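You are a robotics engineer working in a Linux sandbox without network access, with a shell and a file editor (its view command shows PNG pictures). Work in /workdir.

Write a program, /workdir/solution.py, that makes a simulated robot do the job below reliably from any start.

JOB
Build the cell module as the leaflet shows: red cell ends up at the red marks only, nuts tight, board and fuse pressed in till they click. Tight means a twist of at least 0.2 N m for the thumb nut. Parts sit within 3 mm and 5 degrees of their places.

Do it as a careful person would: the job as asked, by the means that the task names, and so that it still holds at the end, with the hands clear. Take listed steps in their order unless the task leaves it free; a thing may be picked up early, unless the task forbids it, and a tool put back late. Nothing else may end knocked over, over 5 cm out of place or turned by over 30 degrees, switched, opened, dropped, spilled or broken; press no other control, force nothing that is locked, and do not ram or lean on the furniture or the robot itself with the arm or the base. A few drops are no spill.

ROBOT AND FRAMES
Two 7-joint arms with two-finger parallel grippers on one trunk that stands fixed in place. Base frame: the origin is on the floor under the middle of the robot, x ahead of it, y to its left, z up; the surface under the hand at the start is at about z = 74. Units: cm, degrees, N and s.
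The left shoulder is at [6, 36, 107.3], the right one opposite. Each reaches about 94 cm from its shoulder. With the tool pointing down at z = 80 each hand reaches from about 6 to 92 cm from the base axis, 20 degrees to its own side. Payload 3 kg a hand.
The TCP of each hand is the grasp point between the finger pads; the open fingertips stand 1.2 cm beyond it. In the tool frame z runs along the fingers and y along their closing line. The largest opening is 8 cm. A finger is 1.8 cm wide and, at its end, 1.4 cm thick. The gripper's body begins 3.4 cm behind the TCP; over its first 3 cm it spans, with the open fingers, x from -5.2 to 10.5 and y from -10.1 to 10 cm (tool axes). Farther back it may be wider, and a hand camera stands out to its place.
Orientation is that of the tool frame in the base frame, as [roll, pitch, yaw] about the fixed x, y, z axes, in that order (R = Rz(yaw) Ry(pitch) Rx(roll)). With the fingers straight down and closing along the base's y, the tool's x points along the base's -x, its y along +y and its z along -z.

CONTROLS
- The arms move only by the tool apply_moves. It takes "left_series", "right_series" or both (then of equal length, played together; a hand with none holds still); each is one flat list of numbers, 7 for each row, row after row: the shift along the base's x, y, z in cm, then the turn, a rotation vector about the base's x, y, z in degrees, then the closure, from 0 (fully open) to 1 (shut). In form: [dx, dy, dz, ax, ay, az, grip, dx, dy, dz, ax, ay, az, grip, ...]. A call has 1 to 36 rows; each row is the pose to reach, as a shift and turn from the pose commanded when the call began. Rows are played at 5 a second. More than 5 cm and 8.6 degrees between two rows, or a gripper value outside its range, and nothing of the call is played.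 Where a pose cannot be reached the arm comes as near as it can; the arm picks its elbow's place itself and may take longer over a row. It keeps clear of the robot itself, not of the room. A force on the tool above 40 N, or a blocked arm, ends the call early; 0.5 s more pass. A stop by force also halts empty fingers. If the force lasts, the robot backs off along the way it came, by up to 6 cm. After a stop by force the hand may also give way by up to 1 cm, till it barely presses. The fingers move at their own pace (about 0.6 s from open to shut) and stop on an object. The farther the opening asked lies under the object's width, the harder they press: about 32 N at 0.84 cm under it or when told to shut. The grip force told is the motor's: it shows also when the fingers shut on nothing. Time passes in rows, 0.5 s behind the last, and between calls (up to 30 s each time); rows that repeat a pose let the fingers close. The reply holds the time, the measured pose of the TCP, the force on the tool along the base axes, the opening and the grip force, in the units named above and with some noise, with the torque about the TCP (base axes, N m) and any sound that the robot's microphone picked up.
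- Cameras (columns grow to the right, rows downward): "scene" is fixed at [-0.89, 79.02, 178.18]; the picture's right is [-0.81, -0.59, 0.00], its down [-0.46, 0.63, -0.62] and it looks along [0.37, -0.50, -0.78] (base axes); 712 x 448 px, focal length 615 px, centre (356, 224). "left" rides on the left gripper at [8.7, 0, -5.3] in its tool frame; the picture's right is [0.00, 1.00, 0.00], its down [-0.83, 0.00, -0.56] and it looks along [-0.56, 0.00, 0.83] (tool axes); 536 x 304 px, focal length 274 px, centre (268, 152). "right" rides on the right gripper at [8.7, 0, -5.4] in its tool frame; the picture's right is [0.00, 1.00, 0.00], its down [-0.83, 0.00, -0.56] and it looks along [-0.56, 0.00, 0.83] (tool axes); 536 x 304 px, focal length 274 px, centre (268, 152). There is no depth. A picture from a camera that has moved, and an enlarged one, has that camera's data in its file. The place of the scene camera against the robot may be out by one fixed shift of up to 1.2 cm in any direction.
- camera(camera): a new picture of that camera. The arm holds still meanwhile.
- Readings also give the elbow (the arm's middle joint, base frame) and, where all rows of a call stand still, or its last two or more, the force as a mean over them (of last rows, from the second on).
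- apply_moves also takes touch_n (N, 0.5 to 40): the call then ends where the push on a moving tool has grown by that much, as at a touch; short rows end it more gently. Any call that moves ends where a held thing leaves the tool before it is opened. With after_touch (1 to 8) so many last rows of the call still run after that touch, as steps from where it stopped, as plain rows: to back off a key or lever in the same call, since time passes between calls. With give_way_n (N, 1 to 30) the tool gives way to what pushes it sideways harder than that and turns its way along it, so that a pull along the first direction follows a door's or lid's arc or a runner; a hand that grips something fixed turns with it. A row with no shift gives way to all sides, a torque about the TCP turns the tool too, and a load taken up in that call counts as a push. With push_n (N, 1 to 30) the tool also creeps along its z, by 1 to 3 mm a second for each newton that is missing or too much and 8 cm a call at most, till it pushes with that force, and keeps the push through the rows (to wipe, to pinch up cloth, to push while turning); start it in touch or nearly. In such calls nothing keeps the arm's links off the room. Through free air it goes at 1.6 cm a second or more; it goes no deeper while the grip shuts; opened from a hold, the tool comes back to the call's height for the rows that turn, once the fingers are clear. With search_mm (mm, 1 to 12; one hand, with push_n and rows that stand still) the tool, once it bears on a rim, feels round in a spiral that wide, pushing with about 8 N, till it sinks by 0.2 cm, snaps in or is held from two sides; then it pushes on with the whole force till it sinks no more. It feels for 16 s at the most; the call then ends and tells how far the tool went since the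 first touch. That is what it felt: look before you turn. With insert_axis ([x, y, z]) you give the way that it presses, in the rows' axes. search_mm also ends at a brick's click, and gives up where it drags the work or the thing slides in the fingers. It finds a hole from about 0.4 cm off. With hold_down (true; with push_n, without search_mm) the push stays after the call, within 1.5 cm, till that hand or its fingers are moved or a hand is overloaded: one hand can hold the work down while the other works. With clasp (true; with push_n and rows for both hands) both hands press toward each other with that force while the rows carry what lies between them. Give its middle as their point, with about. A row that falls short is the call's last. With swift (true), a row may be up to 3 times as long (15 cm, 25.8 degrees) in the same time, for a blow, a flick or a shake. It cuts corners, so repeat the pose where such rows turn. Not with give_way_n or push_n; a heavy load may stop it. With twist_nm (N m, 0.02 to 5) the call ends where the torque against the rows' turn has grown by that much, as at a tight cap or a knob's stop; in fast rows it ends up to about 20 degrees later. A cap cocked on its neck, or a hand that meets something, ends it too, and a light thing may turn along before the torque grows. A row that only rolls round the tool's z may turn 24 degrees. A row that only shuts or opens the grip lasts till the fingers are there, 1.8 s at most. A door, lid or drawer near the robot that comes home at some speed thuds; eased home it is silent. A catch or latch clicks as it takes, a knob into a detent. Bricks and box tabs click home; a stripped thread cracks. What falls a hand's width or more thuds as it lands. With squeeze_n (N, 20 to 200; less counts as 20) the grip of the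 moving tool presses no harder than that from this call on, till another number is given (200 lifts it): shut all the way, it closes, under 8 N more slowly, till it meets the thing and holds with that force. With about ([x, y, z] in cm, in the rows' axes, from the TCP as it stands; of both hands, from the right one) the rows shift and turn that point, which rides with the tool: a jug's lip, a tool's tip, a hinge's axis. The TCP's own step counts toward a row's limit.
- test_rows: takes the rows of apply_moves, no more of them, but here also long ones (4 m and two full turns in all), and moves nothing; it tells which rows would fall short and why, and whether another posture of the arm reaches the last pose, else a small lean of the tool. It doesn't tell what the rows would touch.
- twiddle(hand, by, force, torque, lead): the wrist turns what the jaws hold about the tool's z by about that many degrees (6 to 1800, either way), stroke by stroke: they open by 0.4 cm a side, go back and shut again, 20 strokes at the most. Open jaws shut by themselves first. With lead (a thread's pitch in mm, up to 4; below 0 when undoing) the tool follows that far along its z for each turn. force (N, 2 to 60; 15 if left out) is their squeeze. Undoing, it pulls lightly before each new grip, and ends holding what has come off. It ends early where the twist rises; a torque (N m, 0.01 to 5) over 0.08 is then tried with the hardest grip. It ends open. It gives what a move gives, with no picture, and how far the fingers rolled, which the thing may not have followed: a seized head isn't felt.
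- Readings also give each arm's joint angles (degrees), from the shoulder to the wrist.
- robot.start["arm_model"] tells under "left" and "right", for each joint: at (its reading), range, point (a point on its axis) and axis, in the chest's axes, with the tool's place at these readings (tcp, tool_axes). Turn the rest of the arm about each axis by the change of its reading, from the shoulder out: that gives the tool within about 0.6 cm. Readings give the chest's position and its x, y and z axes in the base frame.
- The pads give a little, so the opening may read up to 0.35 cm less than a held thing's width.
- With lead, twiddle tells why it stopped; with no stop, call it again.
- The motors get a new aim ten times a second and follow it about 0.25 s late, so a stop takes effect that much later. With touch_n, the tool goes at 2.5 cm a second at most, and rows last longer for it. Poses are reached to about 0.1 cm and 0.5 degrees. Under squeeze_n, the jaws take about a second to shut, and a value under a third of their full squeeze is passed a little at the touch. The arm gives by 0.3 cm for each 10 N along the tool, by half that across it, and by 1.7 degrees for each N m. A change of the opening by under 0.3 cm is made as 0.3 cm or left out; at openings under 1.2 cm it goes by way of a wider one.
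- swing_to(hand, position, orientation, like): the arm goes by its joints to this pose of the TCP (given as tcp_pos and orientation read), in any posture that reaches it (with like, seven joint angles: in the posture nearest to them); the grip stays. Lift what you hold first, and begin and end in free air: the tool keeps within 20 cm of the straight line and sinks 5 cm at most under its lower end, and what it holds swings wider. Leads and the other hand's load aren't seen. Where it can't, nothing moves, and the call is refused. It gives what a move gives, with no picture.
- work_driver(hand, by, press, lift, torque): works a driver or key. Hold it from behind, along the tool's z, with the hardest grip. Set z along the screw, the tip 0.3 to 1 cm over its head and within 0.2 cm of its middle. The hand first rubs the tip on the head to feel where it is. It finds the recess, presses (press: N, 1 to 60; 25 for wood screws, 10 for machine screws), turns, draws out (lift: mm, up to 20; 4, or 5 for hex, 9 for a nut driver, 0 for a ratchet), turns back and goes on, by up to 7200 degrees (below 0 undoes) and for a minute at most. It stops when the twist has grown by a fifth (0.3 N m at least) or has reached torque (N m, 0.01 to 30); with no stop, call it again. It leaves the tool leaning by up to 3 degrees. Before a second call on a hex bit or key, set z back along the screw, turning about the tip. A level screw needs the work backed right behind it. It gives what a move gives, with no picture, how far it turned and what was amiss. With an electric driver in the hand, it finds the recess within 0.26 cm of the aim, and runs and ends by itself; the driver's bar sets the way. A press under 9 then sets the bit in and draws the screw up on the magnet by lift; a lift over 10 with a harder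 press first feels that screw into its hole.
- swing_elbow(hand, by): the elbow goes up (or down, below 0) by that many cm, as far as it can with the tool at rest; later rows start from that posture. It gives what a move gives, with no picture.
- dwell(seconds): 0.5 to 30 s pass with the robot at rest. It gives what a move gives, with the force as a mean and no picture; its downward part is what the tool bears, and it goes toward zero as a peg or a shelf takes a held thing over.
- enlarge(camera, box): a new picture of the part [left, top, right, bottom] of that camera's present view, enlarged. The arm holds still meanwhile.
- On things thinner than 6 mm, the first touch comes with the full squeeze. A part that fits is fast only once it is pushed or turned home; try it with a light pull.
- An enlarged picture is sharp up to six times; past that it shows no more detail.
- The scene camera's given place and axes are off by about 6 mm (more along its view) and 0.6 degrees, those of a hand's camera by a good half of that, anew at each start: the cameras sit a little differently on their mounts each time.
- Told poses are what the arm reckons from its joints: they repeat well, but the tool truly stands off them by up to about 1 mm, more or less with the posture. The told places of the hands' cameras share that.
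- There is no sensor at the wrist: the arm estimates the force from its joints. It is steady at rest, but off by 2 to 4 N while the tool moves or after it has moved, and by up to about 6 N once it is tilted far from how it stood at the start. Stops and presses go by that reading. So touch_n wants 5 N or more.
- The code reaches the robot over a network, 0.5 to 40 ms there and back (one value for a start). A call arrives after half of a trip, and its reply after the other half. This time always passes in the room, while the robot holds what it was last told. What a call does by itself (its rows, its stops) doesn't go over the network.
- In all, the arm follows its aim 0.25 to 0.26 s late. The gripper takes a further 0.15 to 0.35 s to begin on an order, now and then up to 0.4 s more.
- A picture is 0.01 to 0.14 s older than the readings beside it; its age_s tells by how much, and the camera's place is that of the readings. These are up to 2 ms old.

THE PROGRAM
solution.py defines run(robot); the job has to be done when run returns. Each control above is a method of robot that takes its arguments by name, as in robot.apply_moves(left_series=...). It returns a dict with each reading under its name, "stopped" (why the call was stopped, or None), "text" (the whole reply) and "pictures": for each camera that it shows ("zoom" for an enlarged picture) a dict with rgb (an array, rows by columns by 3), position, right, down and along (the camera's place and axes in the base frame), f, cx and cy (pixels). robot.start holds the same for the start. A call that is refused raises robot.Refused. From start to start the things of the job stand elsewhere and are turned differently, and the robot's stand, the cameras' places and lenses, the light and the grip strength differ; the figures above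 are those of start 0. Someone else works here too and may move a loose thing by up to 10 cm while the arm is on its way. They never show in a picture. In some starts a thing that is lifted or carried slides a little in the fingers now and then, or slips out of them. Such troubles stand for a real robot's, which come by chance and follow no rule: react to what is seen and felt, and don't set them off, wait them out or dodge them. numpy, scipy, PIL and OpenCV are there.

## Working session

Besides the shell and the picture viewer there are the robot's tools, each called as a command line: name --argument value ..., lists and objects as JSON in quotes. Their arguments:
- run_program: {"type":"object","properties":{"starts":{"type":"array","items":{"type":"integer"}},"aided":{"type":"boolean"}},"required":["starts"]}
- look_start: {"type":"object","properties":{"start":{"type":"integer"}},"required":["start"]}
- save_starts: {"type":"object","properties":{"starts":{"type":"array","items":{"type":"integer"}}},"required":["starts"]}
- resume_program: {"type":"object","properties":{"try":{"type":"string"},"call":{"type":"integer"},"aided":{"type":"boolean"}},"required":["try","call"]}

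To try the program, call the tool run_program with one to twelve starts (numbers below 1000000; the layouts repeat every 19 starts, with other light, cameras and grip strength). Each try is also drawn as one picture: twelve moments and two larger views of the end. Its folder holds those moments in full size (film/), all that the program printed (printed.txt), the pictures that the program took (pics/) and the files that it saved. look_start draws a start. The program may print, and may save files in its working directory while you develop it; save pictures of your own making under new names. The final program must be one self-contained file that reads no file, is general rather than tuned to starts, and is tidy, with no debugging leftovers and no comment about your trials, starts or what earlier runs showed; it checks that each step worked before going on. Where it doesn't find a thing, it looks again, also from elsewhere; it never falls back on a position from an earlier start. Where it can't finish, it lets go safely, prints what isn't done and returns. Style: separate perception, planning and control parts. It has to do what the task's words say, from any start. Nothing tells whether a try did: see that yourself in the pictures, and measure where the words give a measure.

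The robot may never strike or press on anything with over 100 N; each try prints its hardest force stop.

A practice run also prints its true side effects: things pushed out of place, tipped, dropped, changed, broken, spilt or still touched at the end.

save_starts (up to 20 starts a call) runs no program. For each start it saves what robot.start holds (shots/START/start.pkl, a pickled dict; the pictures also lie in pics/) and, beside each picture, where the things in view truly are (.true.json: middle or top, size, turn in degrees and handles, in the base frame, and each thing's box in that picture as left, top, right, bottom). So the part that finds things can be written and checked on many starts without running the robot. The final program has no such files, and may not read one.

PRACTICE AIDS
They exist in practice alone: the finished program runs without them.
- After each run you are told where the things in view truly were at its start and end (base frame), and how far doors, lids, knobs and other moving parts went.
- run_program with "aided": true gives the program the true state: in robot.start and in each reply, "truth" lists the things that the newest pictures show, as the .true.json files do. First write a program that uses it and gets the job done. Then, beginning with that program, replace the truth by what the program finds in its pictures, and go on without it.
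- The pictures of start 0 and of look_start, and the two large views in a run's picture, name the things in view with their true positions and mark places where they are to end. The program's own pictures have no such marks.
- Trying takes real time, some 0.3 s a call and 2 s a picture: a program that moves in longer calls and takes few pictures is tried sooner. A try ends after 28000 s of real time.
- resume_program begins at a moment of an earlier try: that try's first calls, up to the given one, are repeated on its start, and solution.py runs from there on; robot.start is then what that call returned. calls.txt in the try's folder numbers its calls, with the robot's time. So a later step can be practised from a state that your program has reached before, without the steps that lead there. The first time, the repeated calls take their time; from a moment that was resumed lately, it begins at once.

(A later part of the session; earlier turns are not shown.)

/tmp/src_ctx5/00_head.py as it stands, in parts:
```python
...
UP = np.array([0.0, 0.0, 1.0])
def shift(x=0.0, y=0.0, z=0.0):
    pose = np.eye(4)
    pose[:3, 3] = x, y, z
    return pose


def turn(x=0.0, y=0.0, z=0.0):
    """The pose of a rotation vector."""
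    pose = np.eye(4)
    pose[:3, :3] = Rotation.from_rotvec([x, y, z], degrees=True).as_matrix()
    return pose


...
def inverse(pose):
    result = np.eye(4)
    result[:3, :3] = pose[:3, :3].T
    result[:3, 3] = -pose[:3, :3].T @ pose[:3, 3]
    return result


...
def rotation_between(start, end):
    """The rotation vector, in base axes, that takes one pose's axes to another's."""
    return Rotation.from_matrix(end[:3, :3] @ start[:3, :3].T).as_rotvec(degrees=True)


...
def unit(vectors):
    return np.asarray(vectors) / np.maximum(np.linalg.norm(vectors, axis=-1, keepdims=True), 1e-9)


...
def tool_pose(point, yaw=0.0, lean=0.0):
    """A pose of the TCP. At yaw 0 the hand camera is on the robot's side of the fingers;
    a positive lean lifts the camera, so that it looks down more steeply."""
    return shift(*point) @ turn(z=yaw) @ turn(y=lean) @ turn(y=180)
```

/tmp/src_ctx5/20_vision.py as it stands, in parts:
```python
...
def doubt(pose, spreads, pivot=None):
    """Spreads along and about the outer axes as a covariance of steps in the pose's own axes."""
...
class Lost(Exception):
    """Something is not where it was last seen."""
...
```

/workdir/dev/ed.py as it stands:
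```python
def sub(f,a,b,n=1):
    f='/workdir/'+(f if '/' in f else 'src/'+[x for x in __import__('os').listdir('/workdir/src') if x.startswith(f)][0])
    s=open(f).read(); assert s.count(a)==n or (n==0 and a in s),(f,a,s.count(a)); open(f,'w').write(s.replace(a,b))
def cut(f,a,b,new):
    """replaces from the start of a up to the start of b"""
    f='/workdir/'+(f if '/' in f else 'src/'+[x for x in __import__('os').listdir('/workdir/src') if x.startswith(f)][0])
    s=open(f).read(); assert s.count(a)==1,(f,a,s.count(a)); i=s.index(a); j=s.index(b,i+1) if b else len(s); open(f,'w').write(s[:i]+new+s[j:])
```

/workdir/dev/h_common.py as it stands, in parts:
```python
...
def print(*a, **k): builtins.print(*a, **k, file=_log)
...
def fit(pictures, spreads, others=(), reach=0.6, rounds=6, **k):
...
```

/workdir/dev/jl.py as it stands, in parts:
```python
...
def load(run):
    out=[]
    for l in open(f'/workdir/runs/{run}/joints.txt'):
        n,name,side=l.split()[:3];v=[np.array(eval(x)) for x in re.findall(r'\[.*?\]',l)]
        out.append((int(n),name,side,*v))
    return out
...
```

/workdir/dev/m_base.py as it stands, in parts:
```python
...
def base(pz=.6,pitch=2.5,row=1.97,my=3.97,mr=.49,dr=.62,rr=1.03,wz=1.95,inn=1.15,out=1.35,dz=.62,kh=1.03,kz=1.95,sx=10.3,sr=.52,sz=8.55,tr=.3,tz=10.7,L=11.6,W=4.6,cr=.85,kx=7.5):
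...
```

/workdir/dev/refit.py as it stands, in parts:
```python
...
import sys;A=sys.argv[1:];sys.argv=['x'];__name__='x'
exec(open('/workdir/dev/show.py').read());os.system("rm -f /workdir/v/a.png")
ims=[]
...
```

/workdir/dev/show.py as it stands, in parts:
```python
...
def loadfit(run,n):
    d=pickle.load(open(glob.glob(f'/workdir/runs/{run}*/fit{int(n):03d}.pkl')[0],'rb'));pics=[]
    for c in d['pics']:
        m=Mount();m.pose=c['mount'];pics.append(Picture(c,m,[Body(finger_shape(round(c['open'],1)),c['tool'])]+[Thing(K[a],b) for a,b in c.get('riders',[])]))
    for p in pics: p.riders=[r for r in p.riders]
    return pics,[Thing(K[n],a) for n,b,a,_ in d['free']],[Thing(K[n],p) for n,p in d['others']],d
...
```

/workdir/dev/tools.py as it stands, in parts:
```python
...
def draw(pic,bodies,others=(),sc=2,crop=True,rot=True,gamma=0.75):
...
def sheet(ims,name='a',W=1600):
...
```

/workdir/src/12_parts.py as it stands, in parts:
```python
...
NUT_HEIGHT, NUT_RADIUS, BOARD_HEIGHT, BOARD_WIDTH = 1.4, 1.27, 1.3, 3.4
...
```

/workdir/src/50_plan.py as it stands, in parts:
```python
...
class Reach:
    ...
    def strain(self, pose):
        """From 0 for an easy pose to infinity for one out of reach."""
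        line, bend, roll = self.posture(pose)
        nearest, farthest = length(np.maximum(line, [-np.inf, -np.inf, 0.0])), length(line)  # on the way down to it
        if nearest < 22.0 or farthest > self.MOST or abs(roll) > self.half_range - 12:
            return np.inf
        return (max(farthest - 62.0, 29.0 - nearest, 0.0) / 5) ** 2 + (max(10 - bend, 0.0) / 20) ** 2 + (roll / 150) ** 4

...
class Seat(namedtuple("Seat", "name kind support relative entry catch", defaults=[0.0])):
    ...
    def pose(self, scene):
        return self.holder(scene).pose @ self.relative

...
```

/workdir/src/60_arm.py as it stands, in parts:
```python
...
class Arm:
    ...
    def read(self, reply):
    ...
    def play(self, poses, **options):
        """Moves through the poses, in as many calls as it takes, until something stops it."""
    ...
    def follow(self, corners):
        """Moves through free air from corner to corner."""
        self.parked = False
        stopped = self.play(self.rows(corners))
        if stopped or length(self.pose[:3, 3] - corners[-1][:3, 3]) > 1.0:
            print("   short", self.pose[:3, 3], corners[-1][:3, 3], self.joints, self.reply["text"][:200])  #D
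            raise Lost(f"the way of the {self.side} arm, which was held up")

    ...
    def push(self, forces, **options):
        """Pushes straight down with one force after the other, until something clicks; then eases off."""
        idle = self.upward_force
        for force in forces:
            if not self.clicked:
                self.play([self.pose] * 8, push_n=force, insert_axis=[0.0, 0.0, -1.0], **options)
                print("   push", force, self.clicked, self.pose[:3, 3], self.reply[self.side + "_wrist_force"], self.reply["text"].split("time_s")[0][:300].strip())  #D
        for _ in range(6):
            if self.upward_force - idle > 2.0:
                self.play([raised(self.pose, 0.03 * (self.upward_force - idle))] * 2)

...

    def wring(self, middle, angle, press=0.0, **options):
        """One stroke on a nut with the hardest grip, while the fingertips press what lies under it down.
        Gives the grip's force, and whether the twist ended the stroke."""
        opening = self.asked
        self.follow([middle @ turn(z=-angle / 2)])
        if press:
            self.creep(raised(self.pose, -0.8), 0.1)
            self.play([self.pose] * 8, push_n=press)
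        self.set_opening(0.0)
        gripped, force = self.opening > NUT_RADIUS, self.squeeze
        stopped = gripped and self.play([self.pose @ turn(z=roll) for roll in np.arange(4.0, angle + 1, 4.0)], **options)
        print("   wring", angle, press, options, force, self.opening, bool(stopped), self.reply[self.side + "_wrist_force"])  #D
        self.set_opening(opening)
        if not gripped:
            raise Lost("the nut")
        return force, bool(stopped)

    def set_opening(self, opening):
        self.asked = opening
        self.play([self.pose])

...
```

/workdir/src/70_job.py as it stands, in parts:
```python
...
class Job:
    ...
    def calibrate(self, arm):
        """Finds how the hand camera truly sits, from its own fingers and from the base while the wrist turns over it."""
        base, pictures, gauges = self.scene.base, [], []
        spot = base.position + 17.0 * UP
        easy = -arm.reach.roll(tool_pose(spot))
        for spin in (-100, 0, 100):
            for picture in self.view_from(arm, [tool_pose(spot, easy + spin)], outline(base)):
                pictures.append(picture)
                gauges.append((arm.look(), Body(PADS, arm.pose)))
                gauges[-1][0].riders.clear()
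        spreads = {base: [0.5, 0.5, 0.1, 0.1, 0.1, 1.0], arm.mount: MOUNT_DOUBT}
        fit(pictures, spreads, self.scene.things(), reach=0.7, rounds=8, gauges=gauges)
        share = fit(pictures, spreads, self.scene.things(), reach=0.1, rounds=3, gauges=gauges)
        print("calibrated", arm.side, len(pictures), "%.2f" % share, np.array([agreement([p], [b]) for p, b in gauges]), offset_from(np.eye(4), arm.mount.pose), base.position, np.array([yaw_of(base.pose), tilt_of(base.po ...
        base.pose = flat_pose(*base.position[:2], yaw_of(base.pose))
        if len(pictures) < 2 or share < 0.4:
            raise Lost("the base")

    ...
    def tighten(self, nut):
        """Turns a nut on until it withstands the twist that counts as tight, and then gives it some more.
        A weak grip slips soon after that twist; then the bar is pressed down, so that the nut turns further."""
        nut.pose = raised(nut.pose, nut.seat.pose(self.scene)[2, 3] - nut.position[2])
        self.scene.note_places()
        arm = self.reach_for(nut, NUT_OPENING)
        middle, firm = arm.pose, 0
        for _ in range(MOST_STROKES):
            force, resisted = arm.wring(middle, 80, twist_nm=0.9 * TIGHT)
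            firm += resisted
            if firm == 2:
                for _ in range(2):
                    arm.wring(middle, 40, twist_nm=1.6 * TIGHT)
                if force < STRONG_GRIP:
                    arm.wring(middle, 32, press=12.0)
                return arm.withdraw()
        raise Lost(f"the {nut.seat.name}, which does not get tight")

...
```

```bash
cd /workdir; cat src/30_survey.py; cat dev/tools.py; ls; ls runs 2>/dev/null | tail -15
```

```text
# ======================================================================================
# Perception: finding the things on the table
# ======================================================================================

GRID = 3.0  # map cells in a cm
MAP_LOW, MAP_HIGH = np.array([12.0, -80.0]), np.array([105.0, 70.0])
LEAST_GAIN = 0.15
Layer = namedtuple("Layer", "paint upward height weights")


class Thing(Body):
    def __init__(self, kind, pose):
        super().__init__(kind.shape, pose)
        self.kind, self.seat, self.astray, self.fast = kind, None, False, False


def likeness(colours, paint, upward=1.0):
    """From 1 for the own colour of a paint, given by index, down to 0 for one that it cannot show."""
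    alike = np.exp(-0.5 * np.square((colours - shaded(paint, upward)) / PAINT_SPREAD[paint]).sum(-1))
    return np.where(paint == PAINT_INDEX["unknown"], np.float32(0.4), alike)


def balanced(picture):
    """The picture's colours with the light's strength and cast taken out, going by the table."""
    colours = picture.colours[::4, ::4].reshape(-1, 3)
    nominal = colour_space(PAINTS["table"][0])
    table = nominal
    for width in (0.2, 0.12, 0.1):
        alike = np.linalg.norm(colours[:, 1:] - table[1:], axis=1) < width
        if alike.mean() < 0.03:
            return picture.colours
        table = np.median(colours[alike], axis=0)
    return picture.colours - table + nominal


class Canvas:
    """A picture, with how well the things drawn into it so far explain each of its pixels."""

    def __init__(self, picture, stride=1):
        self.picture, self.stride, self.eye = picture, stride, picture.pose[:3, 3]
        self.colours = balanced(picture)[::stride, ::stride]
        self.pixels = np.dstack(np.meshgrid(*(np.arange(0, count, stride) + 0.5 for count in picture.size)))
        self.rays = picture.rays(self.pixels)
        self.depth = (TABLE_Z - self.eye[2]) / np.minimum(self.rays[..., 2], -1e-3)
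        self.explained = likeness(self.colours, PAINT_INDEX["table"])
        self.open = np.ones(self.depth.shape, np.float32)
        for rider in picture.riders:
            self.draw(rider, screen=True)

    def render(self, body):
        """The pixels where the body would show, with its depth and its likeness there."""
        corners = self.picture.project(apply(body.pose, body.shape.bounds))
        low, high = (np.clip(end / self.stride, 0, self.depth.shape[::-1]).astype(int)
                     for end in (corners.min(0), corners.max(0) + self.stride))
        rows, columns = (grid.ravel() for grid in np.mgrid[low[1]:high[1], low[0]:high[0]])
        back = inverse(body.pose)
        depth, paint, normal = body.shape.cast(apply(back, self.eye), self.rays[rows, columns] @ back[:3, :3].T)
        front = depth < self.depth[rows, columns]
        where = rows[front], columns[front]
        return where, depth[front], likeness(self.colours[where], paint[front], normal[front] @ body.pose[2, :3])

    def draw(self, body, screen=False):
        """Adds a body. Nothing is searched for where a screen shows."""
        where, depth, alike = self.render(body)
        self.depth[where], self.explained[where] = depth, alike
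        if screen:
            self.open[where], self.explained[where] = 0.0, np.maximum(alike, 0.3)

    def rewards(self, paints):
        """For each pixel, how much better each of the paints would explain it."""
        return np.dstack([likeness(self.colours, paint, 0.7) - self.explained for paint in paints])

    def sight(self, points):
        """The rows and columns of points, and whether the camera would see them there."""
        pixels = self.picture.project(points)
        columns, rows = np.moveaxis(np.clip(pixels / self.stride, 0, np.array(self.depth.shape[::-1]) - 1).astype(int), -1, 0)
        near = np.square(points - self.eye).sum(-1) < np.square(self.depth[rows, columns] + 0.2)
        return rows, columns, near & self.picture.shows(pixels)


def gain(canvases, body, mean=True):
    """How much better its pixels are explained with the body than without."""
    total, count = 0.0, 0
    for canvas in canvases:
        where, _, alike = canvas.render(body)
        total, count = total + (alike - canvas.explained[where]).sum(), count + len(alike)
    return total / max(count, 100) if mean else total


def hunt(canvases, body, spreads, count=1200):
    """The pose that explains the pictures best, of many drawn ever more closely round the best so far."""
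    random, (points, paints, normals) = np.random.default_rng(0), body.shape.skin
    used, layer = np.unique(paints, return_inverse=True)
    rewards, poses = [canvas.rewards(used) for canvas in canvases], body.pose[None]
    for scale in 0.65 ** np.arange(9):
        steps = scale * random.multivariate_normal(np.zeros(6), spreads, count)
        changes = np.tile(np.eye(4), (count, 1, 1))
        changes[:, :3, :3], changes[:, :3, 3] = Rotation.from_rotvec(steps[:, 3:], degrees=True).as_matrix(), steps[:, :3]
        poses = np.vstack([poses, poses[np.arange(count) % len(poses)] @ changes])
        axes = poses[:, :3, :3].transpose(0, 2, 1)
        spots, facing, scores = points @ axes + poses[:, None, :3, 3], normals @ axes, 0.0
        for canvas, reward in zip(canvases, rewards):
            (rows, columns, seen), back = canvas.sight(spots), canvas.eye - spots
            area = np.maximum((back * facing).sum(-1), 0) / np.square(back).sum(-1) ** 1.5 * canvas.picture.focal ** 2
            worth = reward[rows, columns, layer]
            scores = scores + (seen * area * np.maximum(worth, (1.1 - scale) * worth)).sum(1)
        poses = poses[np.argsort(-scores)[:40]]
    return poses[0]


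class Finder:
    """Searches a top view, made of several pictures, for things that those drawn so far leave unexplained."""

    def __init__(self, pictures):
        self.pictures, self.canvases, self.drawn = pictures, [Canvas(picture) for picture in pictures], []
        self.low, self.high = MAP_LOW, MAP_HIGH

    def top_view(self, images, height):
        """The mean of one image for each picture, laid flat at a height over the table; rows run along y."""
        xs, ys = np.meshgrid(*(np.arange(low, high, 1 / GRID) for low, high in zip(self.low, self.high)))
        points = np.dstack([xs, ys, np.full_like(xs, TABLE_Z + height)])
        total, weight = 0.0, 0.0
        for canvas, image in zip(self.canvases, images):
            where = (canvas.picture.project(points) - 0.5).astype(np.float32)
            total = total + cv2.remap(image * canvas.open, where, None, cv2.INTER_LINEAR)
            weight = weight + cv2.remap(canvas.open, where, None, cv2.INTER_LINEAR)
        return total / np.maximum(weight, 1.0)

    def find_table(self):
        """Narrows the search to the table top, and gives its near right and far left corners."""
        seen = (self.top_view([canvas.explained for canvas in self.canvases], 0.0) > 0.3).astype(np.uint8)
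        seen = cv2.morphologyEx(seen, cv2.MORPH_OPEN, np.ones((5, 5), np.uint8))
        count, _, stats, _ = cv2.connectedComponentsWithStats(seen)
        pieces = stats[1:count][stats[1:count, cv2.CC_STAT_AREA] > 150 * GRID ** 2]
        if not len(pieces):
            raise Lost("the table")
        self.narrow(*(self.low + corner / GRID for corner in (pieces[:, :2].min(0), (pieces[:, :2] + pieces[:, 2:4]).max(0))))
        return self.low, self.high

    def narrow(self, low, high):
        self.low, self.high = low, high
        for canvas in self.canvases:
            spots = canvas.picture.on_level(canvas.pixels, TABLE_Z)[..., :2]
            canvas.explained[((spots < low) | (spots > high)).any(-1)] = 0.3

    def add(self, body, screen=False):
        self.drawn.append(body)
        for canvas in self.canvases:
            canvas.draw(body, screen)

    def candidates(self, kind, rest, most):
        """The poses at which the kind's top view, resting in that way, fits best."""
        layers = top_layers(kind, rest)
        views = [self.top_view([likeness(canvas.colours, layer.paint, layer.upward) - canvas.explained
                                for canvas in self.canvases], layer.height) for layer in layers]
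        size = len(layers[0].weights)
        span = 360 if tilt_of(rest) % 180 > 1 else kind.symmetry
        yaws = np.arange(0, max(span, 1), min(15.0, np.degrees(0.8 / kind.shape.radius)))
        if kind is LEAFLET:
            yaws = np.arange(-12.0, 13.0, 2.0)
        scores = []
        for yaw in yaws:
            spin = cv2.getRotationMatrix2D((size // 2, size // 2), -yaw, 1.0)
            kernels = [cv2.warpAffine(np.float32(layer.weights), spin, (size, size)) for layer in layers]
            scores.append(sum(cv2.filter2D(view, -1, kernel, borderType=cv2.BORDER_CONSTANT)
                              for view, kernel in zip(views, kernels)))
        scores = np.array(scores)
        peaks = np.argwhere((scores == maximum_filter(scores, 5, mode="wrap")) & (scores > 0.08))
        peaks = peaks[np.argsort(-scores[tuple(peaks.T)])][:most]
        return [flat_pose(*(self.low + np.array([column, row]) / GRID), yaws[turned]) @ rest for turned, row, column in peaks]

    def find(self, kind, count, floor=lambda pose: 0.0, guesses=()):
        """Up to count things of a kind. floor gives the height of what lies under a pose."""
        poses = [raised(pose, floor(pose)) for rest in kind.rests for pose in self.candidates(kind, rest, 2 * count + 3)]
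        gains = {thing: gain(self.canvases, thing) for thing in (Thing(kind, pose) for pose in [*poses, *guesses])}
        found, fitted = [], set()
        while gains and len(found) < count:
            thing = max(gains, key=lambda one: gains[one] + 0.1 * (one not in fitted))
            if gains[thing] < (LEAST_GAIN if thing in fitted else LEAST_GAIN / 2):
                del gains[thing]
            elif thing not in fitted:
                fitted.add(thing)
                reach, rounds = (1.5, 8) if kind is LEAFLET else (0.6, 4)
                share = fit(self.pictures, {thing: resting_doubt(thing, reach)}, self.drawn, reach, rounds)
                thing.agreement = share  #D
                gains[thing] = gain(self.canvases, thing) * (share > 0.25 and self.has_room(thing))
            else:
                if kind.symmetry == 360 and gain(self.canvases, Thing(kind, thing.pose @ turn(z=180))) > gains[thing]:
                    thing.pose = thing.pose @ turn(z=180)
                found.append(thing)
                self.add(thing, screen=kind is LEAFLET)
                thing.gain = gains[thing]  #D
                del gains[thing]
                for other in gains:
                    if length(other.position - thing.position) < 12 and len(found) < count and gains[other]:
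                        gains[other] = gain(self.canvases, other) * (separation(other, thing) > -0.5)
        return found

    def has_room(self, thing):
        return all(separation(thing, other) > -1.0 for other in self.drawn)

    def hot_spots(self, kind, most):
        """The points over the table where the pictures agree best on an unexplained patch of the kind's colours."""
        paints, counts = np.unique(kind.shape.skin[1], return_counts=True)
        axes = [np.arange(low, high) for low, high in zip([*self.low, TABLE_Z + 0.5], [*self.high, TABLE_Z + 13])]
        points, scores = np.stack(np.meshgrid(*axes, indexing="ij"), -1), 0.0
        for canvas in self.canvases:
            rows, columns, seen = canvas.sight(points)
            reward = canvas.rewards(paints[counts > 0.15 * counts.sum()]).max(-1)
            scores = scores + seen * np.maximum(reward, 0.3 * reward)[rows, columns]
        scores = gaussian_filter(scores, 0.7)
        peaks = (scores == maximum_filter(scores, 5)) & (scores > 0.1)
        return points[peaks][np.argsort(-scores[peaks])][:most]

    def best_near(self, thing, shift_doubt, turn_doubt):
        """The thing at whatever pose near its own fits best, whichever way up."""
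        pose = hunt(self.canvases, thing, np.diag(np.square([shift_doubt] * 3 + [turn_doubt] * 3)))
        middle = shift(*(thing.shape.low + thing.shape.high) / 2)
        flips = [turn(y=180)] if not thing.kind.symmetry else [turn(x=180), turn(y=180), turn(z=180)]
        rivals = [Thing(thing.kind, pose @ middle @ flip @ inverse(middle)) for flip in (np.eye(4), *flips)]
        for rival in rivals:
            fit(self.pictures, {rival: [0.3, 0.3, 0.3, 5.0, 5.0, 5.0]}, self.drawn, reach=0.4, rounds=6)
        return max(rivals, key=lambda rival: gain(self.canvases, rival, mean=False))

    def find_astray(self, kind, guesses):
        """A thing that may have fallen anywhere and lie anyhow, or None. guesses are doubtful finds of it."""
        rivals = [self.best_near(Thing(kind, shift(*spot)), 0.8 + kind.shape.radius / 4, 100.0) for spot in self.hot_spots(kind, 2)]
        scores = {thing: gain(self.canvases, thing, mean=False) * (1.15 if thing in guesses else 1.0)
                  for thing in [*rivals, *guesses] if gain(self.canvases, thing) > LEAST_GAIN}
        thing = max(scores, key=scores.get, default=None)
        print("   astray", kind.name, [(t in guesses, np.round(t.position, 1), round(tilt_of(t.pose)), round(v), round(agreement(self.pictures, [t], self.drawn), 2)) for t, v in scores.items()])  #D
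        if thing:
            thing.astray = thing not in guesses
            self.add(thing)
        return thing


def is_lying(thing):
    """Whether a thing has fallen over; a cell that leans counts, too."""
    return abs(tilt_of(thing.pose) - 90) < (78 if thing.kind is CELL else 45)


def resting_doubt(thing, reach):
    """The doubt about a thing at rest; one that has fallen may be propped on something."""
    height, tilt = (0.25, 5.0) if is_lying(thing) or thing.astray else (0.06, 0.3)
    return doubt(thing.pose, [reach, reach, height, tilt, tilt, 6.0])


def top_layers(kind, rest):
    """The kind as seen from above, in layers of one paint and height each.

    A last layer rings it and counts against it, so that a part is not found inside a larger patch of its colour.
    """
    reach = int(np.linalg.norm(apply(rest, kind.shape.wire)[:, :2], axis=1).max() * GRID) + 4
    xs, ys = np.mgrid[-reach:reach + 1, -reach:reach + 1][::-1] / GRID
    back, eye = inverse(rest), 1000 * UP
    rays = unit(np.column_stack([xs.ravel(), ys.ravel(), np.zeros(xs.size)]) - eye)
    depth, paints, _ = kind.shape.cast(apply(back, eye), rays @ back[:3, :3].T)
    covered = np.isfinite(depth).reshape(xs.shape)
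    heights = np.where(covered, (eye[2] + np.nan_to_num(depth, posinf=0) * rays[:, 2]).reshape(xs.shape), np.inf)
    paints, layers = paints.reshape(xs.shape), []
    ceiling = 7.5 if kind is LEAFLET else 13.5
    for paint, level in itertools.product(np.unique(paints[covered]), np.arange(0, ceiling, 1.5)):
        mask = (paints == paint) & (heights >= level) & (heights < level + 1.5)
        if mask.sum() > 0.01 * covered.sum():
            layers.append(Layer(paint, 1.0, heights[mask].mean(), mask))
    if kind is CELL and heights.min() > 3:
        core = np.hypot(xs, ys) < 0.8
        layers += [Layer(PAINT_INDEX["green"], 0.0, height, core) for height in (2.2, 3.5, 4.8)]
    area = sum(layer.weights.sum() for layer in layers)
    ring = cv2.dilate(np.uint8(heights < ceiling), np.ones((7, 7), np.uint8)).astype(bool) & ~covered
    against = max(layers, key=lambda layer: layer.weights.sum())._replace(weights=-0.3 * ring / ring.sum())
    if kind is LEAFLET:
        against = against._replace(height=0.0, weights=3 * against.weights)
    return [layer._replace(weights=layer.weights / area) for layer in layers] + [against]
import glob,pickle,json,sys,time,os
for f in sorted(glob.glob('/workdir/src/*.py')): exec(compile(open(f).read(),f,'exec'))
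np.set_printoptions(precision=3,suppress=True,linewidth=160)
def loadpic(run,n,mount=None):
    f=glob.glob(f'/workdir/runs/{run}*/pics/{n:03d}_*.png')[0]
    c=json.load(open(f[:-4]+'.json'));c['rgb']=cv2.imread(f)[...,::-1].copy()
    return Picture(c,mount or Mount())
def loadlog(s): return pickle.load(open(glob.glob(f'/workdir/runs/00[67]_start{s}/log.pkl')[0],'rb'))
def draw(pic,bodies,others=(),sc=2,crop=True,rot=True,gamma=0.75):
    im=cv2.resize(pic.rgb[...,::-1],None,fx=sc,fy=sc,interpolation=cv2.INTER_CUBIC)
    im=(255*(im/255.)**gamma).astype(np.uint8);al=[]
    for b in bodies:
        e=Edges(pic,b,[*bodies,*others]);e.match(3);er=e.errors()[0];px,_=e.locate();al.append(px)
        for p,f,r in zip(px,e.found,er):
            cv2.circle(im,(int(p[0]*sc),int(p[1]*sc)),1,(0,255,0) if f and abs(r)<1.2 else (255,0,255),-1)
    al=np.vstack(al)
    if crop and len(al):
        a=np.maximum(0,(al.min(0)-12)*sc).astype(int);b=((al.max(0)+12)*sc).astype(int);im=im[a[1]:b[1],a[0]:b[0]]
    return im[::-1,::-1].copy() if rot else im
def sheet(ims,name='a',W=1600):
    rows=[];row=[];w=0
    for im in ims:
        if row and w+im.shape[1]>W: rows.append(row);row=[];w=0
        row.append(im);w+=im.shape[1]
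    rows.append(row);W=max(sum(i.shape[1] for i in r) for r in rows);out=[]
    for r in rows:
        H=max(i.shape[0] for i in r);M=np.zeros((H,W,3),np.uint8);x=0
        for i in r: M[:i.shape[0],x:x+i.shape[1]]=i;x+=i.shape[1]
        out.append(M)
    cv2.imwrite(f'/workdir/v/{name}.png',np.vstack(out))
def ortho(pic,pose,xr,yr,s=40,gamma=0.65):
    xs=np.arange(xr[0],xr[1],1/s);ys=np.arange(yr[1],yr[0],-1/s);X,Y=np.meshgrid(xs,ys)
    uv=(pic.project(apply(pose,np.stack([X,Y,0*X],-1)))-.5).astype(np.float32)
    im=cv2.remap(pic.rgb[...,::-1].copy(),uv[...,0],uv[...,1],cv2.INTER_CUBIC);im=(255*(im/255.)**gamma).astype(np.uint8)
    for x in range(int(np.ceil(xr[0])),int(xr[1])+1):
        cv2.putText(im,str(x),(int((x-xr[0])*s)-4,10),0,.35,(0,255,255),1)
        for y in range(int(np.ceil(yr[0])),int(yr[1])+1): cv2.drawMarker(im,(int(round((x-xr[0])*s)),int(round((yr[1]-y)*s))),(0,255,255),0,5)
    for y in range(int(np.ceil(yr[0])),int(yr[1])+1): cv2.putText(im,str(y),(0,int((yr[1]-y)*s)+4),0,.35,(0,255,255),1)
    return im
def refine(maker,par,free,groups,iters=5,reach0=8,spacing=.25,verbose=True,mounts=False):
    """groups: list of (pictures, body, body spread, others). Refines geometry parameters."""
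    def pts(sh,ref):
        out=[]
        for (s,e,*_),(s0,e0,*_) in zip(sh.edges,ref.edges):
            n=max(1,round(length(e0-s0)/spacing));out.append(s+(e-s)*((np.arange(n)+.5)/n)[:,None])
        return np.vstack(out)
    for it in range(iters):
        sh=Shape(maker(**par),spacing);D=[(pts(Shape(maker(**{**par,k:par[k]+1e-3}),spacing),sh)-sh.points)/1e-3 for k in free]
        mts=list({id(p.mount):p.mount for g in groups for p in g[0]}.values()) if mounts else [];reach=max(2.5,reach0*0.65**it);n=len(free)+6*len(groups)+6*len(mts);S=[];Er=[];W=[]
        pri=np.concatenate([np.full(len(free),1/.3**2)]+[1/np.square(g[2]) for g in groups]+[1/np.square([.5]*3+[.5]*3) for m in mts])
        for gi,(pics,b,sp,oth) in enumerate(groups):
            b.shape=sh
            for p in pics:
                e=Edges(p,b,oth);e.match(reach);er,jb,jc=e.errors();J=np.zeros((len(er),n))
                for k in range(len(free)): J[:,k]=(jb[:,:3]*D[k][e.index]).sum(1)
                if mts: J[:,len(free)+6*len(groups)+6*mts.index(p.mount):][:,:6]=jc
                J[:,len(free)+6*gi:][:,:6]=jb;S.append(J);Er.append(er);W.append(e.found*e.trust)
        J=np.vstack(S);er=np.concatenate(Er);w0=np.concatenate(W);x=np.zeros(n)
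        for soft in(1,.6,.4,.3,.3):
            w=w0/(1+((er-J@x)/(soft*reach))**2)**2;x=np.linalg.solve(J.T@(J*w[:,None])+np.diag(pri),J.T@(w*er))
        for k,m in enumerate(mts): m.pose=nudged(m.pose,x[len(free)+6*len(groups)+6*k:][:6])
        for k,name in enumerate(free): par[name]+=x[k]
        for gi,g in enumerate(groups): g[1].pose=nudged(g[1].pose,x[len(free)+6*gi:][:6])
    sh=Shape(maker(**par),spacing)
    for g in groups: g[1].shape=sh
    if verbose: print({k:round(float(v),3) for k,v in par.items()},'med err',np.median(np.abs(er-J@x)[w0>0]).round(2))
def calib(s,side,extra=(),verbose=True):
    log,tr=loadlog(s);b=tr[0];m=Mount()
    pics=[Picture(c,m) for t,sd,c,_ in log if sd==side]
    for p in extra: p.mount=m
    pics+=list(extra)
    B=Body(BASE.shape,flat_pose(*b['centre'][:2],b['yaw']))
    sp={B:[.5,.5,.1,.05,.05,1],m:[.2,.2,.5]+[.3]*3}
    fit(pics,sp,reach=.6,rounds=6)
    sc=fit(pics,sp,reach=.1,rounds=3)
    if verbose: print(s,side,round(sc,2),B.position-[*b['centre'][:2],74],round(wrap(yaw_of(B.pose)-b['yaw']),2),offset_from(np.eye(4),m.pose))
    return m,B

def toolpose(r,side):
    T=shift(*r[side+'_tcp_pos']);T[:3,:3]=Rotation.from_euler('xyz',r[side+'_orientation'],degrees=True).as_matrix();return T
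def wire(pic,bodies,sc=2,col=(0,255,0),im=None):
    if im is None: im=cv2.resize(pic.rgb[...,::-1],None,fx=sc,fy=sc,interpolation=cv2.INTER_CUBIC)
    for b in bodies:
        if not hasattr(b.shape,'points'): px=pic.project(apply(b.pose,b.shape.wire))
        else: px=Edges(pic,b,bodies).locate()[0]
        for p in px[pic.shows(px)]: im[int(p[1]*sc),int(p[0]*sc)]=col
    return im
class FakeArm:
    def __init__(s,side):
        st=pickle.load(open('/workdir/shots/0/start.pkl','rb'));s.side=side;s.parked=False;s.load=None
        s.reach=Reach(st['arm_model'][side],np.array(st['chest position']))
def loadscene(s):
    lo,hi,T=pickle.load(open('/workdir/dev/scenes.pkl','rb'))[s];S=Scene();S.set_table(lo,hi)
    K={k.name:k for k in globals().values() if isinstance(k,Kind)}
    for n,p in T:
        t=Thing(K[n],p);a={'leaflet':'leaflet','base':'base','tray':'tray','fuse stand':'stand'}.get(n)
        if a: setattr(S,a,t)
        else: S.loose.append(t)
    return S
def topview(S,extra=(),sc=5,label=''):
    lo,hi=S.low-3,S.high+3;im=np.full((int((hi[0]-lo[0])*sc),int((hi[1]-lo[1])*sc),3),60,np.uint8)
    px=lambda p:np.int32(np.round(np.column_stack([(hi[1]-p[:,1])*sc,(hi[0]-p[:,0])*sc])*8))
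    cv2.fillConvexPoly(im,px(np.array([[S.low[0],S.low[1]],[S.low[0],S.high[1]],[S.high[0],S.high[1]],[S.high[0],S.low[1]]])),(162,135,102),shift=3)
    L=[]
    for t in S.things():
        for p in t.shape.prisms:
            c=apply(t.pose@p.pose,[(*o,z) for o in p.outline for z in(p.low,p.high)]);L.append((c[:,2].max(),c,p.paint))
    for _,c,pa in sorted(L,key=lambda x:x[0]): cv2.fillConvexPoly(im,cv2.convexHull(px(c)),PAINTS[pa][0][::-1],cv2.LINE_AA,3)
    for t in extra:
        for p in t.shape.prisms[:-1]:
            c=apply(t.pose@p.pose,[(*o,z) for o in p.outline for z in(p.low,p.high)]);cv2.polylines(im,[cv2.convexHull(px(c))],True,(0,255,255),1,cv2.LINE_AA,3)
    cv2.putText(im,str(label),(4,16),0,.6,(0,255,255),2);return im
KINDS={k.name:k for k in list(globals().values()) if isinstance(k,Kind)}
def loadstate(run,n):
    st=pickle.load(open(glob.glob(f'/workdir/runs/{run}*/state{n:04d}.pkl')[0],'rb'));S=Scene();T=lambda t:t and Thing(KINDS[t[0]],t[1])
    S.set_table(st['low'],st['high']);S.leaflet,S.base,S.tray,S.stand=map(T,st['fixed']);S.loose=list(map(T,st['loose']))
    N={t.name:t for t in assembly_order(S.base,np.array([6,36,107.]))}
    for t,n in zip(st['mounted'],st['seats']): S.mount(T(t),N[n])
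    return S,st,[N[n] for n in st['order']]
def runpics(run,st,nums):
    out=[]
    for n in nums:
        f=glob.glob(f'/workdir/runs/{run}*/pics/{n:03d}_*.png')[0];a=st['arms'][int('right' in f)];m=Mount();m.pose=a['mount']
        p=loadpic(run,n,m);p.riders=[Body(finger_shape(8.),p.told@inverse(CAMERA))];out.append(p)
    return out
__pycache__
dev
pics
runs
shots
solution.py
src
start0
v
044_start7
045_start7
046_start7
047_start19
047_start20
047_start21
047_start22
047_start24
047_start25
047_start28
047_start31
047_start32
047_start33
047_start35
047_start36
```

```bash
cd /workdir; cat > /tmp/e1.py <<'EOF'
import sys;sys.path.insert(0,'/workdir/dev')
from ed import *
sub('60','''        for _ in range(6):
            if self.upward_force - idle > 2.0:
''','''        self.ease_off(idle)

    def ease_off(self, idle):
        """Lifts the hand until the force on it is about what it was while idle."""
        for _ in range(6):
            if self.upward_force - idle > 2.0:
''')
cut('60','    def wring(','    def set_opening','''    def wring(self, middle, angle, **options):
        """One stroke on a nut with the hardest grip. Gives the grip's force, and whether the twist ended the stroke."""
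        self.follow([middle @ turn(z=-angle / 2)])
        opening, idle = self.asked, self.upward_force
        self.set_opening(0.0)
        gripped, force = self.opening > NUT_RADIUS, self.squeeze
        stopped = gripped and self.play([self.pose @ turn(z=roll) for roll in np.arange(4.0, angle + 1, 4.0)], **options)
        print("   wring", angle, options, force, self.opening, bool(stopped), self.reply[self.side + "_wrist_force"], self.pose[2, 3] - middle[2, 3])  #D
        if "push_n" in options:
            self.ease_off(idle)
        self.set_opening(opening)
        if not gripped:
            raise Lost("the nut")
        return force, bool(stopped)

''')
sub('70','arm.wring(middle, 32, press=12.0)','arm.wring(middle, 80, push_n=15.0)')
sub('70','''        spot = base.position + 17.0 * UP
''','''        inward = unit((arm.reach.shoulder - base.position) * [1, 1, 0])
        spots = [base.position + 17.0 * UP + back * inward for back in range(0, 25, 4)]
        spot = next((spot for spot in spots if arm.reach.strain(tool_pose(spot)) < 1.0), spots[-1])
''')
EOF
python3 /tmp/e1.py; cat dev/show.py; cat dev/log.sh; grep -h "hold" runs/047*/log.txt | awk '{print $3}' | sort -n | awk '{a[int($1*10)]++} END{for(i=0;i<=10;i++) print i/10, a[i]}'; for r in runs/04[0-7]*; do grep -H "hold 0\.[0-5]" $r/log.txt | cut -c1-140; done
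```

```text
exec(open('/workdir/dev/tools.py').read())
K={k.name:k for k in list(globals().values()) if isinstance(k,Kind)}
def loadfit(run,n):
    d=pickle.load(open(glob.glob(f'/workdir/runs/{run}*/fit{int(n):03d}.pkl')[0],'rb'));pics=[]
    for c in d['pics']:
        m=Mount();m.pose=c['mount'];pics.append(Picture(c,m,[Body(finger_shape(round(c['open'],1)),c['tool'])]+[Thing(K[a],b) for a,b in c.get('riders',[])]))
    for p in pics: p.riders=[r for r in p.riders]
    return pics,[Thing(K[n],a) for n,b,a,_ in d['free']],[Thing(K[n],p) for n,p in d['others']],d
if __name__=='__main__':
    os.system("rm -f /workdir/v/a.png")
    ims=[]
    for n in sys.argv[3:]:
        pics,free,oth,d=loadfit(sys.argv[1],n)
        for p in pics: ims.append(draw(p,free,oth,sc=float(sys.argv[2]),crop=False))
    sheet(ims)
#!/bin/bash
# log.sh RUNDIR [from-pattern [lines]]: the log without the long lists
f=$(ls runs/$1/log.txt runs/$1/printed.txt 2>/dev/null | head -1)
grep -v "^   loose\|^   shares" $f | sed 's/ hand would fall short//; s/(1 is at the shoulder)//; s/; another posture of the arm reaches the last pose/ AP/; s/ | sound None//; s/apply_moves //' | if [ -n "$2" ]; then grep -m1 -A${3:-30} -- "$2"; else cat; fi | cut -c1-${W:-170}
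0 5
0.1 5
0.2 3
0.3 4
0.4 6
0.5 6
0.6 8
0.7 13
0.8 61
0.9 141
1 6
runs/042_start7/log.txt:  [3]  hold 0.43 [0.06 0.   0.21] [-0.    0.09  0.  ]
runs/047_start20/log.txt:  [106]  hold 0.15 [-0.05 -0.   -0.1 ] [ 0.01 -0.07 -0.01]
runs/047_start20/log.txt:  [107]  hold 0.35 [ 2.19  0.   -0.15] [ 0.43 24.23 -0.16]
runs/047_start20/log.txt:  [110]  hold 0.36 [-0.02 -0.    0.19] [ 0.01 -1.23 -0.02]
runs/047_start20/log.txt:  [111]  hold 0.12 [ 2.06  0.05 -1.13] [-0.12 18.22  0.04]
runs/047_start24/log.txt:  [82]  hold 0.49 [0.06 0.01 0.12] [-0.11 -0.54  0.27]
runs/047_start24/log.txt:  [83]  hold 0.28 [0.49 0.07 0.95] [-0.63  5.83 -0.33]
runs/047_start25/log.txt:  [97]  hold 0.09 [-0.   -0.   -0.02] [-0.   -0.04  0.  ]
runs/047_start25/log.txt:  [98]  hold 0.16 [-0.21 -0.1   0.52] [ 0.16 24.37  0.08]
runs/047_start25/log.txt:  [101]  hold 0.51 [0.01 0.02 0.11] [-0.2  -0.06  0.1 ]
runs/047_start25/log.txt:  [102]  hold 0.27 [-1.55  0.07  1.38] [-0.75 -3.63  0.08]
runs/047_start28/log.txt:  [27]  hold 0.58 [-0.05  0.01 -0.02] [-0.02 -0.38  0.  ]
runs/047_start31/log.txt:  [7]  hold 0.44 [-0.02 -0.02  0.21] [ 0.   -1.64 -0.08]
runs/047_start31/log.txt:  [8]  hold 0.55 [ 0.55 -0.06  0.33] [1.57 2.95 0.66]
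runs/047_start31/log.txt:  [101]  hold 0.18 [0.11 0.02 0.03] [-0.    0.25  0.16]
runs/047_start31/log.txt:  [102]  hold 0.04 [ 1.02 -0.03 -1.87] [ -0.94 -32.38  -1.22]
runs/047_start32/log.txt:  [58]  hold 0.50 [ 0.   -0.02  0.  ] [ 0.03  0.14 -0.  ]
runs/047_start32/log.txt:  [97]  hold 0.00 [-0. -0. -0.] [-0. -0.  0.]
runs/047_start32/log.txt:  [98]  hold 0.00 [ 2.04 -0.   -3.62] [  0.31 -53.01  -0.88]
runs/047_start33/log.txt:  [83]  hold 0.13 [-0.01  0.01  0.13] [-0.01 -0.61  0.02]
runs/047_start33/log.txt:  [84]  hold 0.39 [-0.27  0.01  0.55] [-0.35 -0.73 -0.56]
runs/047_start33/log.txt:  [100]  hold 0.47 [-0.03 -0.01  0.04] [ 0.1   0.47 -0.06]
runs/047_start33/log.txt:  [101]  hold 0.47 [ 1.82 -0.04 -3.26] [ -0.01 -29.96   0.31]
runs/047_start33/log.txt:  [107]  hold 0.42 [0.03 0.   0.12] [-0.12  0.38  0.09]
runs/047_start36/log.txt:  [66]  hold 0.29 [ 0.04 -0.02 -0.02] [0.03 0.08 0.  ]
runs/047_start36/log.txt:  [67]  hold 0.32 [ 0.06 -0.05 -0.06] [ 0.81 33.97 -0.  ]
runs/047_start36/log.txt:  [99]  hold 0.40 [-0.02  0.01  0.02] [ 0.16  0.42 -0.16]
runs/047_start36/log.txt:  [100]  hold 0.00 [ 2.16  0.05 -3.71] [  0.29 -45.76  -0.46]
runs/047_start36/log.txt:  [106]  hold 0.52 [-0.02 -0.   -0.07] [ 0.05  0.02 -0.05]
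runs/047_start36/log.txt:  [107]  hold 0.54 [ 0.69 -0.06 -0.18] [-0.78 11.83 -0.26]
```

```bash
cd /workdir; cat > /tmp/s1.py <<'EOF'
exec(open('/workdir/dev/show.py').read().split("if __name__")[0])
ims=[]
for run,n in [('047_start20',106),('047_start20',110),('047_start24',82),('047_start25',97),('047_start25',101),('047_start31',7),('047_start31',101),('047_start32',58),('047_start32',97),('047_start33',83),('047_start33',100),('047_start33',107),('047_start36',66),('047_start36',99),('047_start36',106),('042_start7',3)]:
    pics,free,oth,d=loadfit(run,n)
    im=draw(pics[0],free,oth,sc=0.75,crop=False);cv2.putText(im,run[4:]+' %d %s'%(n,free[0].kind.name),(4,16),0,.55,(0,255,255),2);ims.append(im)
sheet(ims,W=1700)
EOF
python3 /tmp/s1.py
```

```text
(no output)
```

View /workdir/v/a.png

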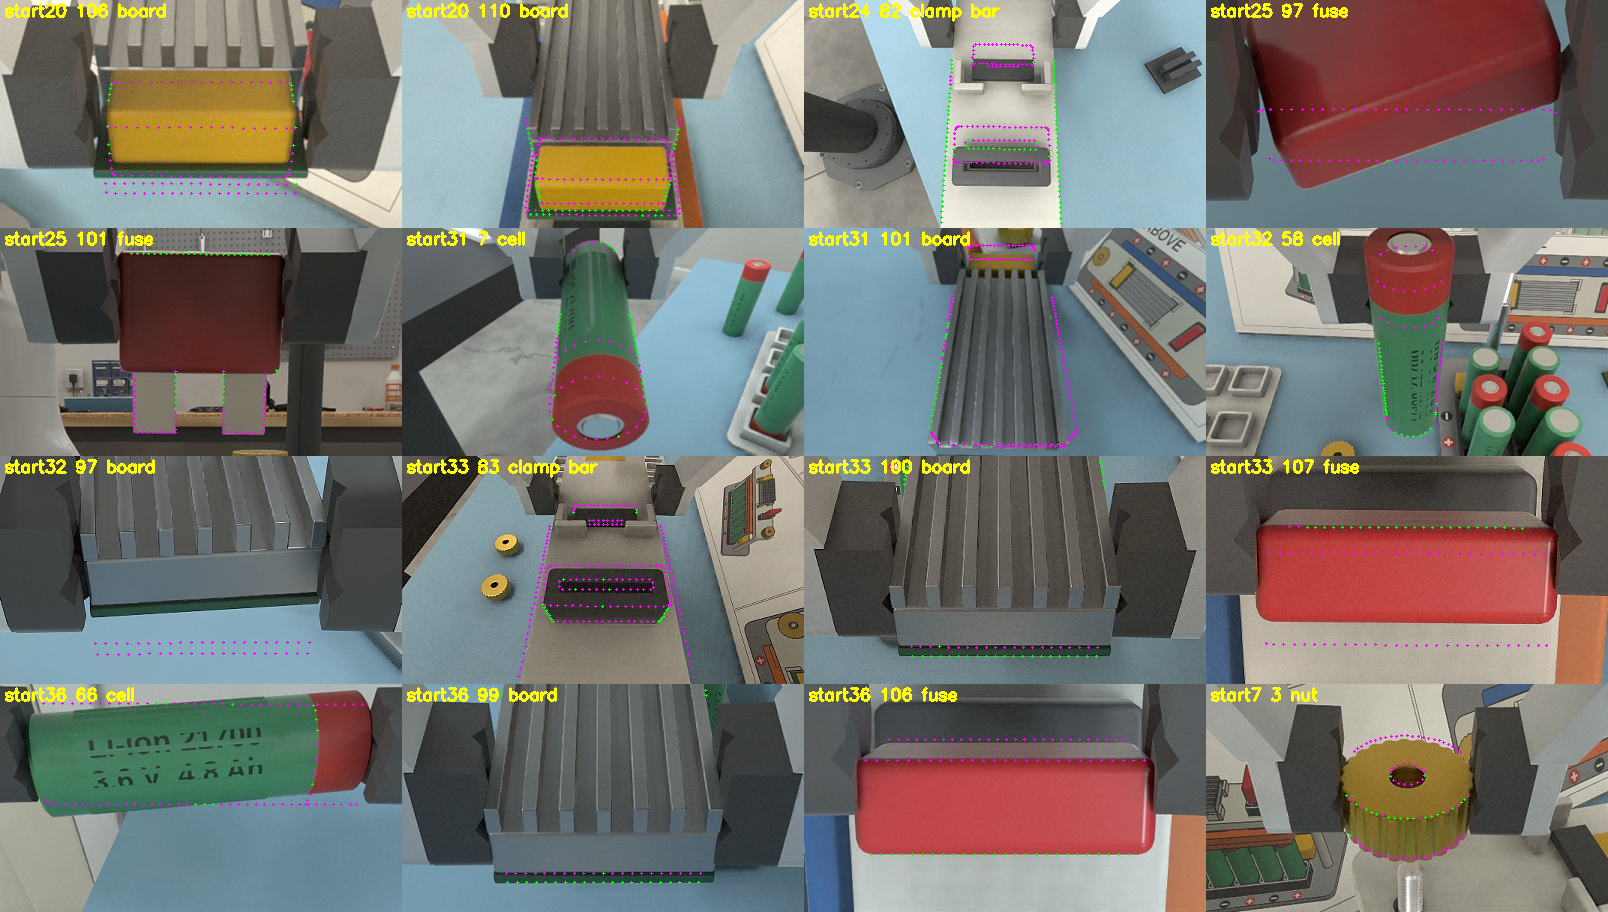

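```bash
cd /workdir; python3 - <<'EOF'
import glob,re,collections
D=collections.defaultdict(list)
for f in sorted(glob.glob('runs/04[3-7]*/log.txt')):
    cur=None
    for l in open(f):
        if l.startswith('== '): cur=' '.join(l.split()[2:4])
        m=re.search(r'(seat (True|False)|felt) (-?[\d.]+) .*\] *(\[.*\])',l)
        if m and not cur.startswith('cell'): D[cur.replace('call','').replace('first ','').replace('second ','')].append((m[1][:1]+m[3]+(m[4] if m[1]=='felt' else '')))
for k,v in D.items(): print(k,' '.join(v))
EOF
cat > /tmp/s2.py <<'EOF'
exec(open('/workdir/dev/show.py').read().split("if __name__")[0])
import re
SL=[(0,0),(0,0.3),(0,0.6),(0.3,0),(-0.3,0),(0,-0.3),(0.3,0.4),(-0.3,0.4),(0,0.9)]
for f in sorted(glob.glob('/workdir/runs/047*/log.txt')):
    run=f.split('/')[-2];prev=None
    for l in open(f):
        m=re.search(r'\[(\d+)\]  hold ([\d.]+)',l)
        if not m: continue
        n=int(m[1]);second=prev==n-1;prev=n
        if second or float(m[2])>0.75: continue
        pics,free,oth,d=loadfit(run,n);p=pics[0];tool=p.riders[0].pose;load=free[0];hold=inverse(tool)@d['free'][0][1]
        out=[]
        for x,z in SL:
            h=shift(x,0,z)@hold;load.pose=tool@h
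            s=fit([p],{load:doubt(h,[0.08,0.03,0.15,0.3,1.5,0.3],pivot=0.4*UP)},oth,reach=0.2,rounds=8)
            now=inverse(tool)@load.pose;out.append((s,now[0,3]-hold[0,3],now[2,3]-hold[2,3],rotation_between(hold,now)[1]))
        o=sorted(out,reverse=True)
        print(run[9:],n,load.kind.name,m[2],'|',' | '.join('%.2f x%.2f z%.2f r%.1f'%q for q in (o[0],o[1],o[3])))
EOF
python3 /tmp/s2.py
```

```text
blue strip s-0.02 s0.02 s0.06 s-0.05 s0.05 s0.02 s-0.05 s-0.05 s-0.02
orange strip s-0.03 s-0.01 s-0.04 s-0.04 s-0.04 s-0.09 s-0.02 s-0.11 s-0.07
clamp bar s0.08 s0.01 s-0.01 s0.02 s0.03 s-0.07 s-0.02 s-0.00 s0.00
nut s0.56 s0.61 s0.52 s1.24 f0.56[-0.01  0.09] s0.95 s0.47 s0.54 s0.61 s0.60 s0.59 s0.57 s1.16 f0.57[-0.1  -0.01] s0.52 s0.49 s0.53 s0.61 s0.54 s0.65
board  s0.25 s0.29 s0.08 s0.21 s0.24 s0.23 s0.27 s0.19 s0.14
fuse  s0.51 s0.48 s0.51 s0.55 s0.02 s0.59 s0.04 s0.59 s0.95 f-0.08[-0.16 -0.65] s0.49
20 106 board 0.15 | 0.67 x-0.33 z-0.18 r-1.1 | 0.54 x-0.08 z-0.20 r1.2 | 0.27 x0.27 z0.24 r-0.3
20 110 board 0.36 | 0.74 x0.00 z0.46 r-1.1 | 0.73 x0.01 z0.50 r-0.5 | 0.59 x0.18 z0.25 r-1.3
20 113 board 0.69 | 0.74 x0.02 z0.54 r0.4 | 0.74 x-0.07 z0.51 r-0.5 | 0.73 x0.01 z0.46 r-0.8
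20 115 fuse 0.68 | 0.96 x-0.41 z0.28 r0.4 | 0.96 x-0.37 z0.26 r0.8 | 0.40 x0.28 z-0.14 r-0.2
20 118 fuse 0.75 | 0.76 x0.16 z-0.08 r-0.1 | 0.75 x0.14 z-0.06 r0.0 | 0.51 x-0.27 z0.30 r0.5
24 57 cell 0.75 | 0.86 x-0.21 z0.21 r0.6 | 0.86 x0.43 z-0.23 r2.6 | 0.75 x-0.03 z0.01 r-0.3
24 82 clamp bar 0.49 | 0.56 x0.28 z0.17 r-0.9 | 0.55 x0.28 z0.25 r-0.2 | 0.49 x0.06 z0.17 r-0.1
25 37 cell 0.68 | 0.68 x-0.04 z0.03 r-0.5 | 0.58 x-0.27 z0.28 r0.7 | 0.43 x0.21 z-0.11 r-0.8
25 97 fuse 0.09 | 0.15 x-0.01 z0.26 r-0.1 | 0.15 x-0.30 z0.02 r0.1 | 0.11 x0.30 z0.01 r0.0
25 101 fuse 0.51 | 0.60 x0.52 z-0.17 r1.6 | 0.51 x0.01 z0.11 r-0.1 | 0.33 x0.03 z0.34 r0.3
28 27 cell 0.58 | 0.73 x-0.34 z0.18 r-1.1 | 0.70 x-0.35 z0.26 r-0.1 | 0.57 x0.03 z-0.11 r-0.6
28 37 cell 0.65 | 0.74 x-0.29 z0.29 r0.7 | 0.74 x-0.33 z0.21 r-1.1 | 0.65 x-0.04 z0.01 r-0.3
31 7 cell 0.44 | 0.85 x0.32 z0.34 r-0.8 | 0.83 x0.17 z0.43 r-0.9 | 0.44 x0.07 z0.75 r1.0
31 101 board 0.18 | 0.63 x0.22 z0.50 r-1.6 | 0.46 x0.02 z0.52 r0.1 | 0.41 x-0.04 z0.60 r-0.6
32 27 cell 0.74 | 0.82 x-0.30 z0.30 r0.8 | 0.77 x0.03 z-0.07 r-0.5 | 0.71 x-0.18 z0.08 r1.4
32 58 cell 0.50 | 0.89 x0.13 z-0.44 r2.2 | 0.63 x-0.35 z-0.16 r0.0 | 0.56 x0.25 z-0.01 r-0.4
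32 97 board 0.00 | 0.06 x-0.00 z0.58 r-0.1 | 0.05 x0.30 z0.38 r-0.1 | 0.01 x0.00 z0.32 r0.1
33 67 cell 0.68 | 0.68 x0.01 z-0.06 r-0.5 | 0.68 x-0.03 z-0.04 r-0.6 | 0.56 x-0.29 z0.26 r0.7
33 83 clamp bar 0.13 | 0.84 x-0.03 z0.31 r-0.9 | 0.80 x-0.02 z0.38 r-0.3 | 0.40 x-0.22 z0.48 r0.1
33 100 board 0.47 | 0.47 x-0.03 z0.04 r0.5 | 0.47 x-0.07 z0.03 r-0.2 | 0.37 x-0.30 z0.20 r-0.7
33 107 fuse 0.42 | 0.58 x-0.29 z0.11 r0.0 | 0.50 x0.05 z-0.13 r1.4 | 0.42 x0.03 z0.12 r0.4
36 57 cell 0.66 | 0.66 x0.01 z0.03 r-0.4 | 0.65 x-0.01 z0.05 r-0.3 | 0.58 x-0.25 z0.33 r1.0
36 66 cell 0.29 | 0.32 x0.28 z-0.09 r-0.1 | 0.29 x0.04 z-0.02 r0.1 | 0.21 x-0.29 z-0.00 r0.0
36 99 board 0.40 | 0.40 x-0.02 z0.02 r0.4 | 0.40 x-0.07 z0.02 r-0.1 | 0.33 x0.02 z-0.20 r-0.1
36 106 fuse 0.52 | 0.52 x-0.02 z-0.07 r0.0 | 0.42 x-0.30 z0.41 r0.0 | 0.39 x0.29 z-0.04 r-0.1
```

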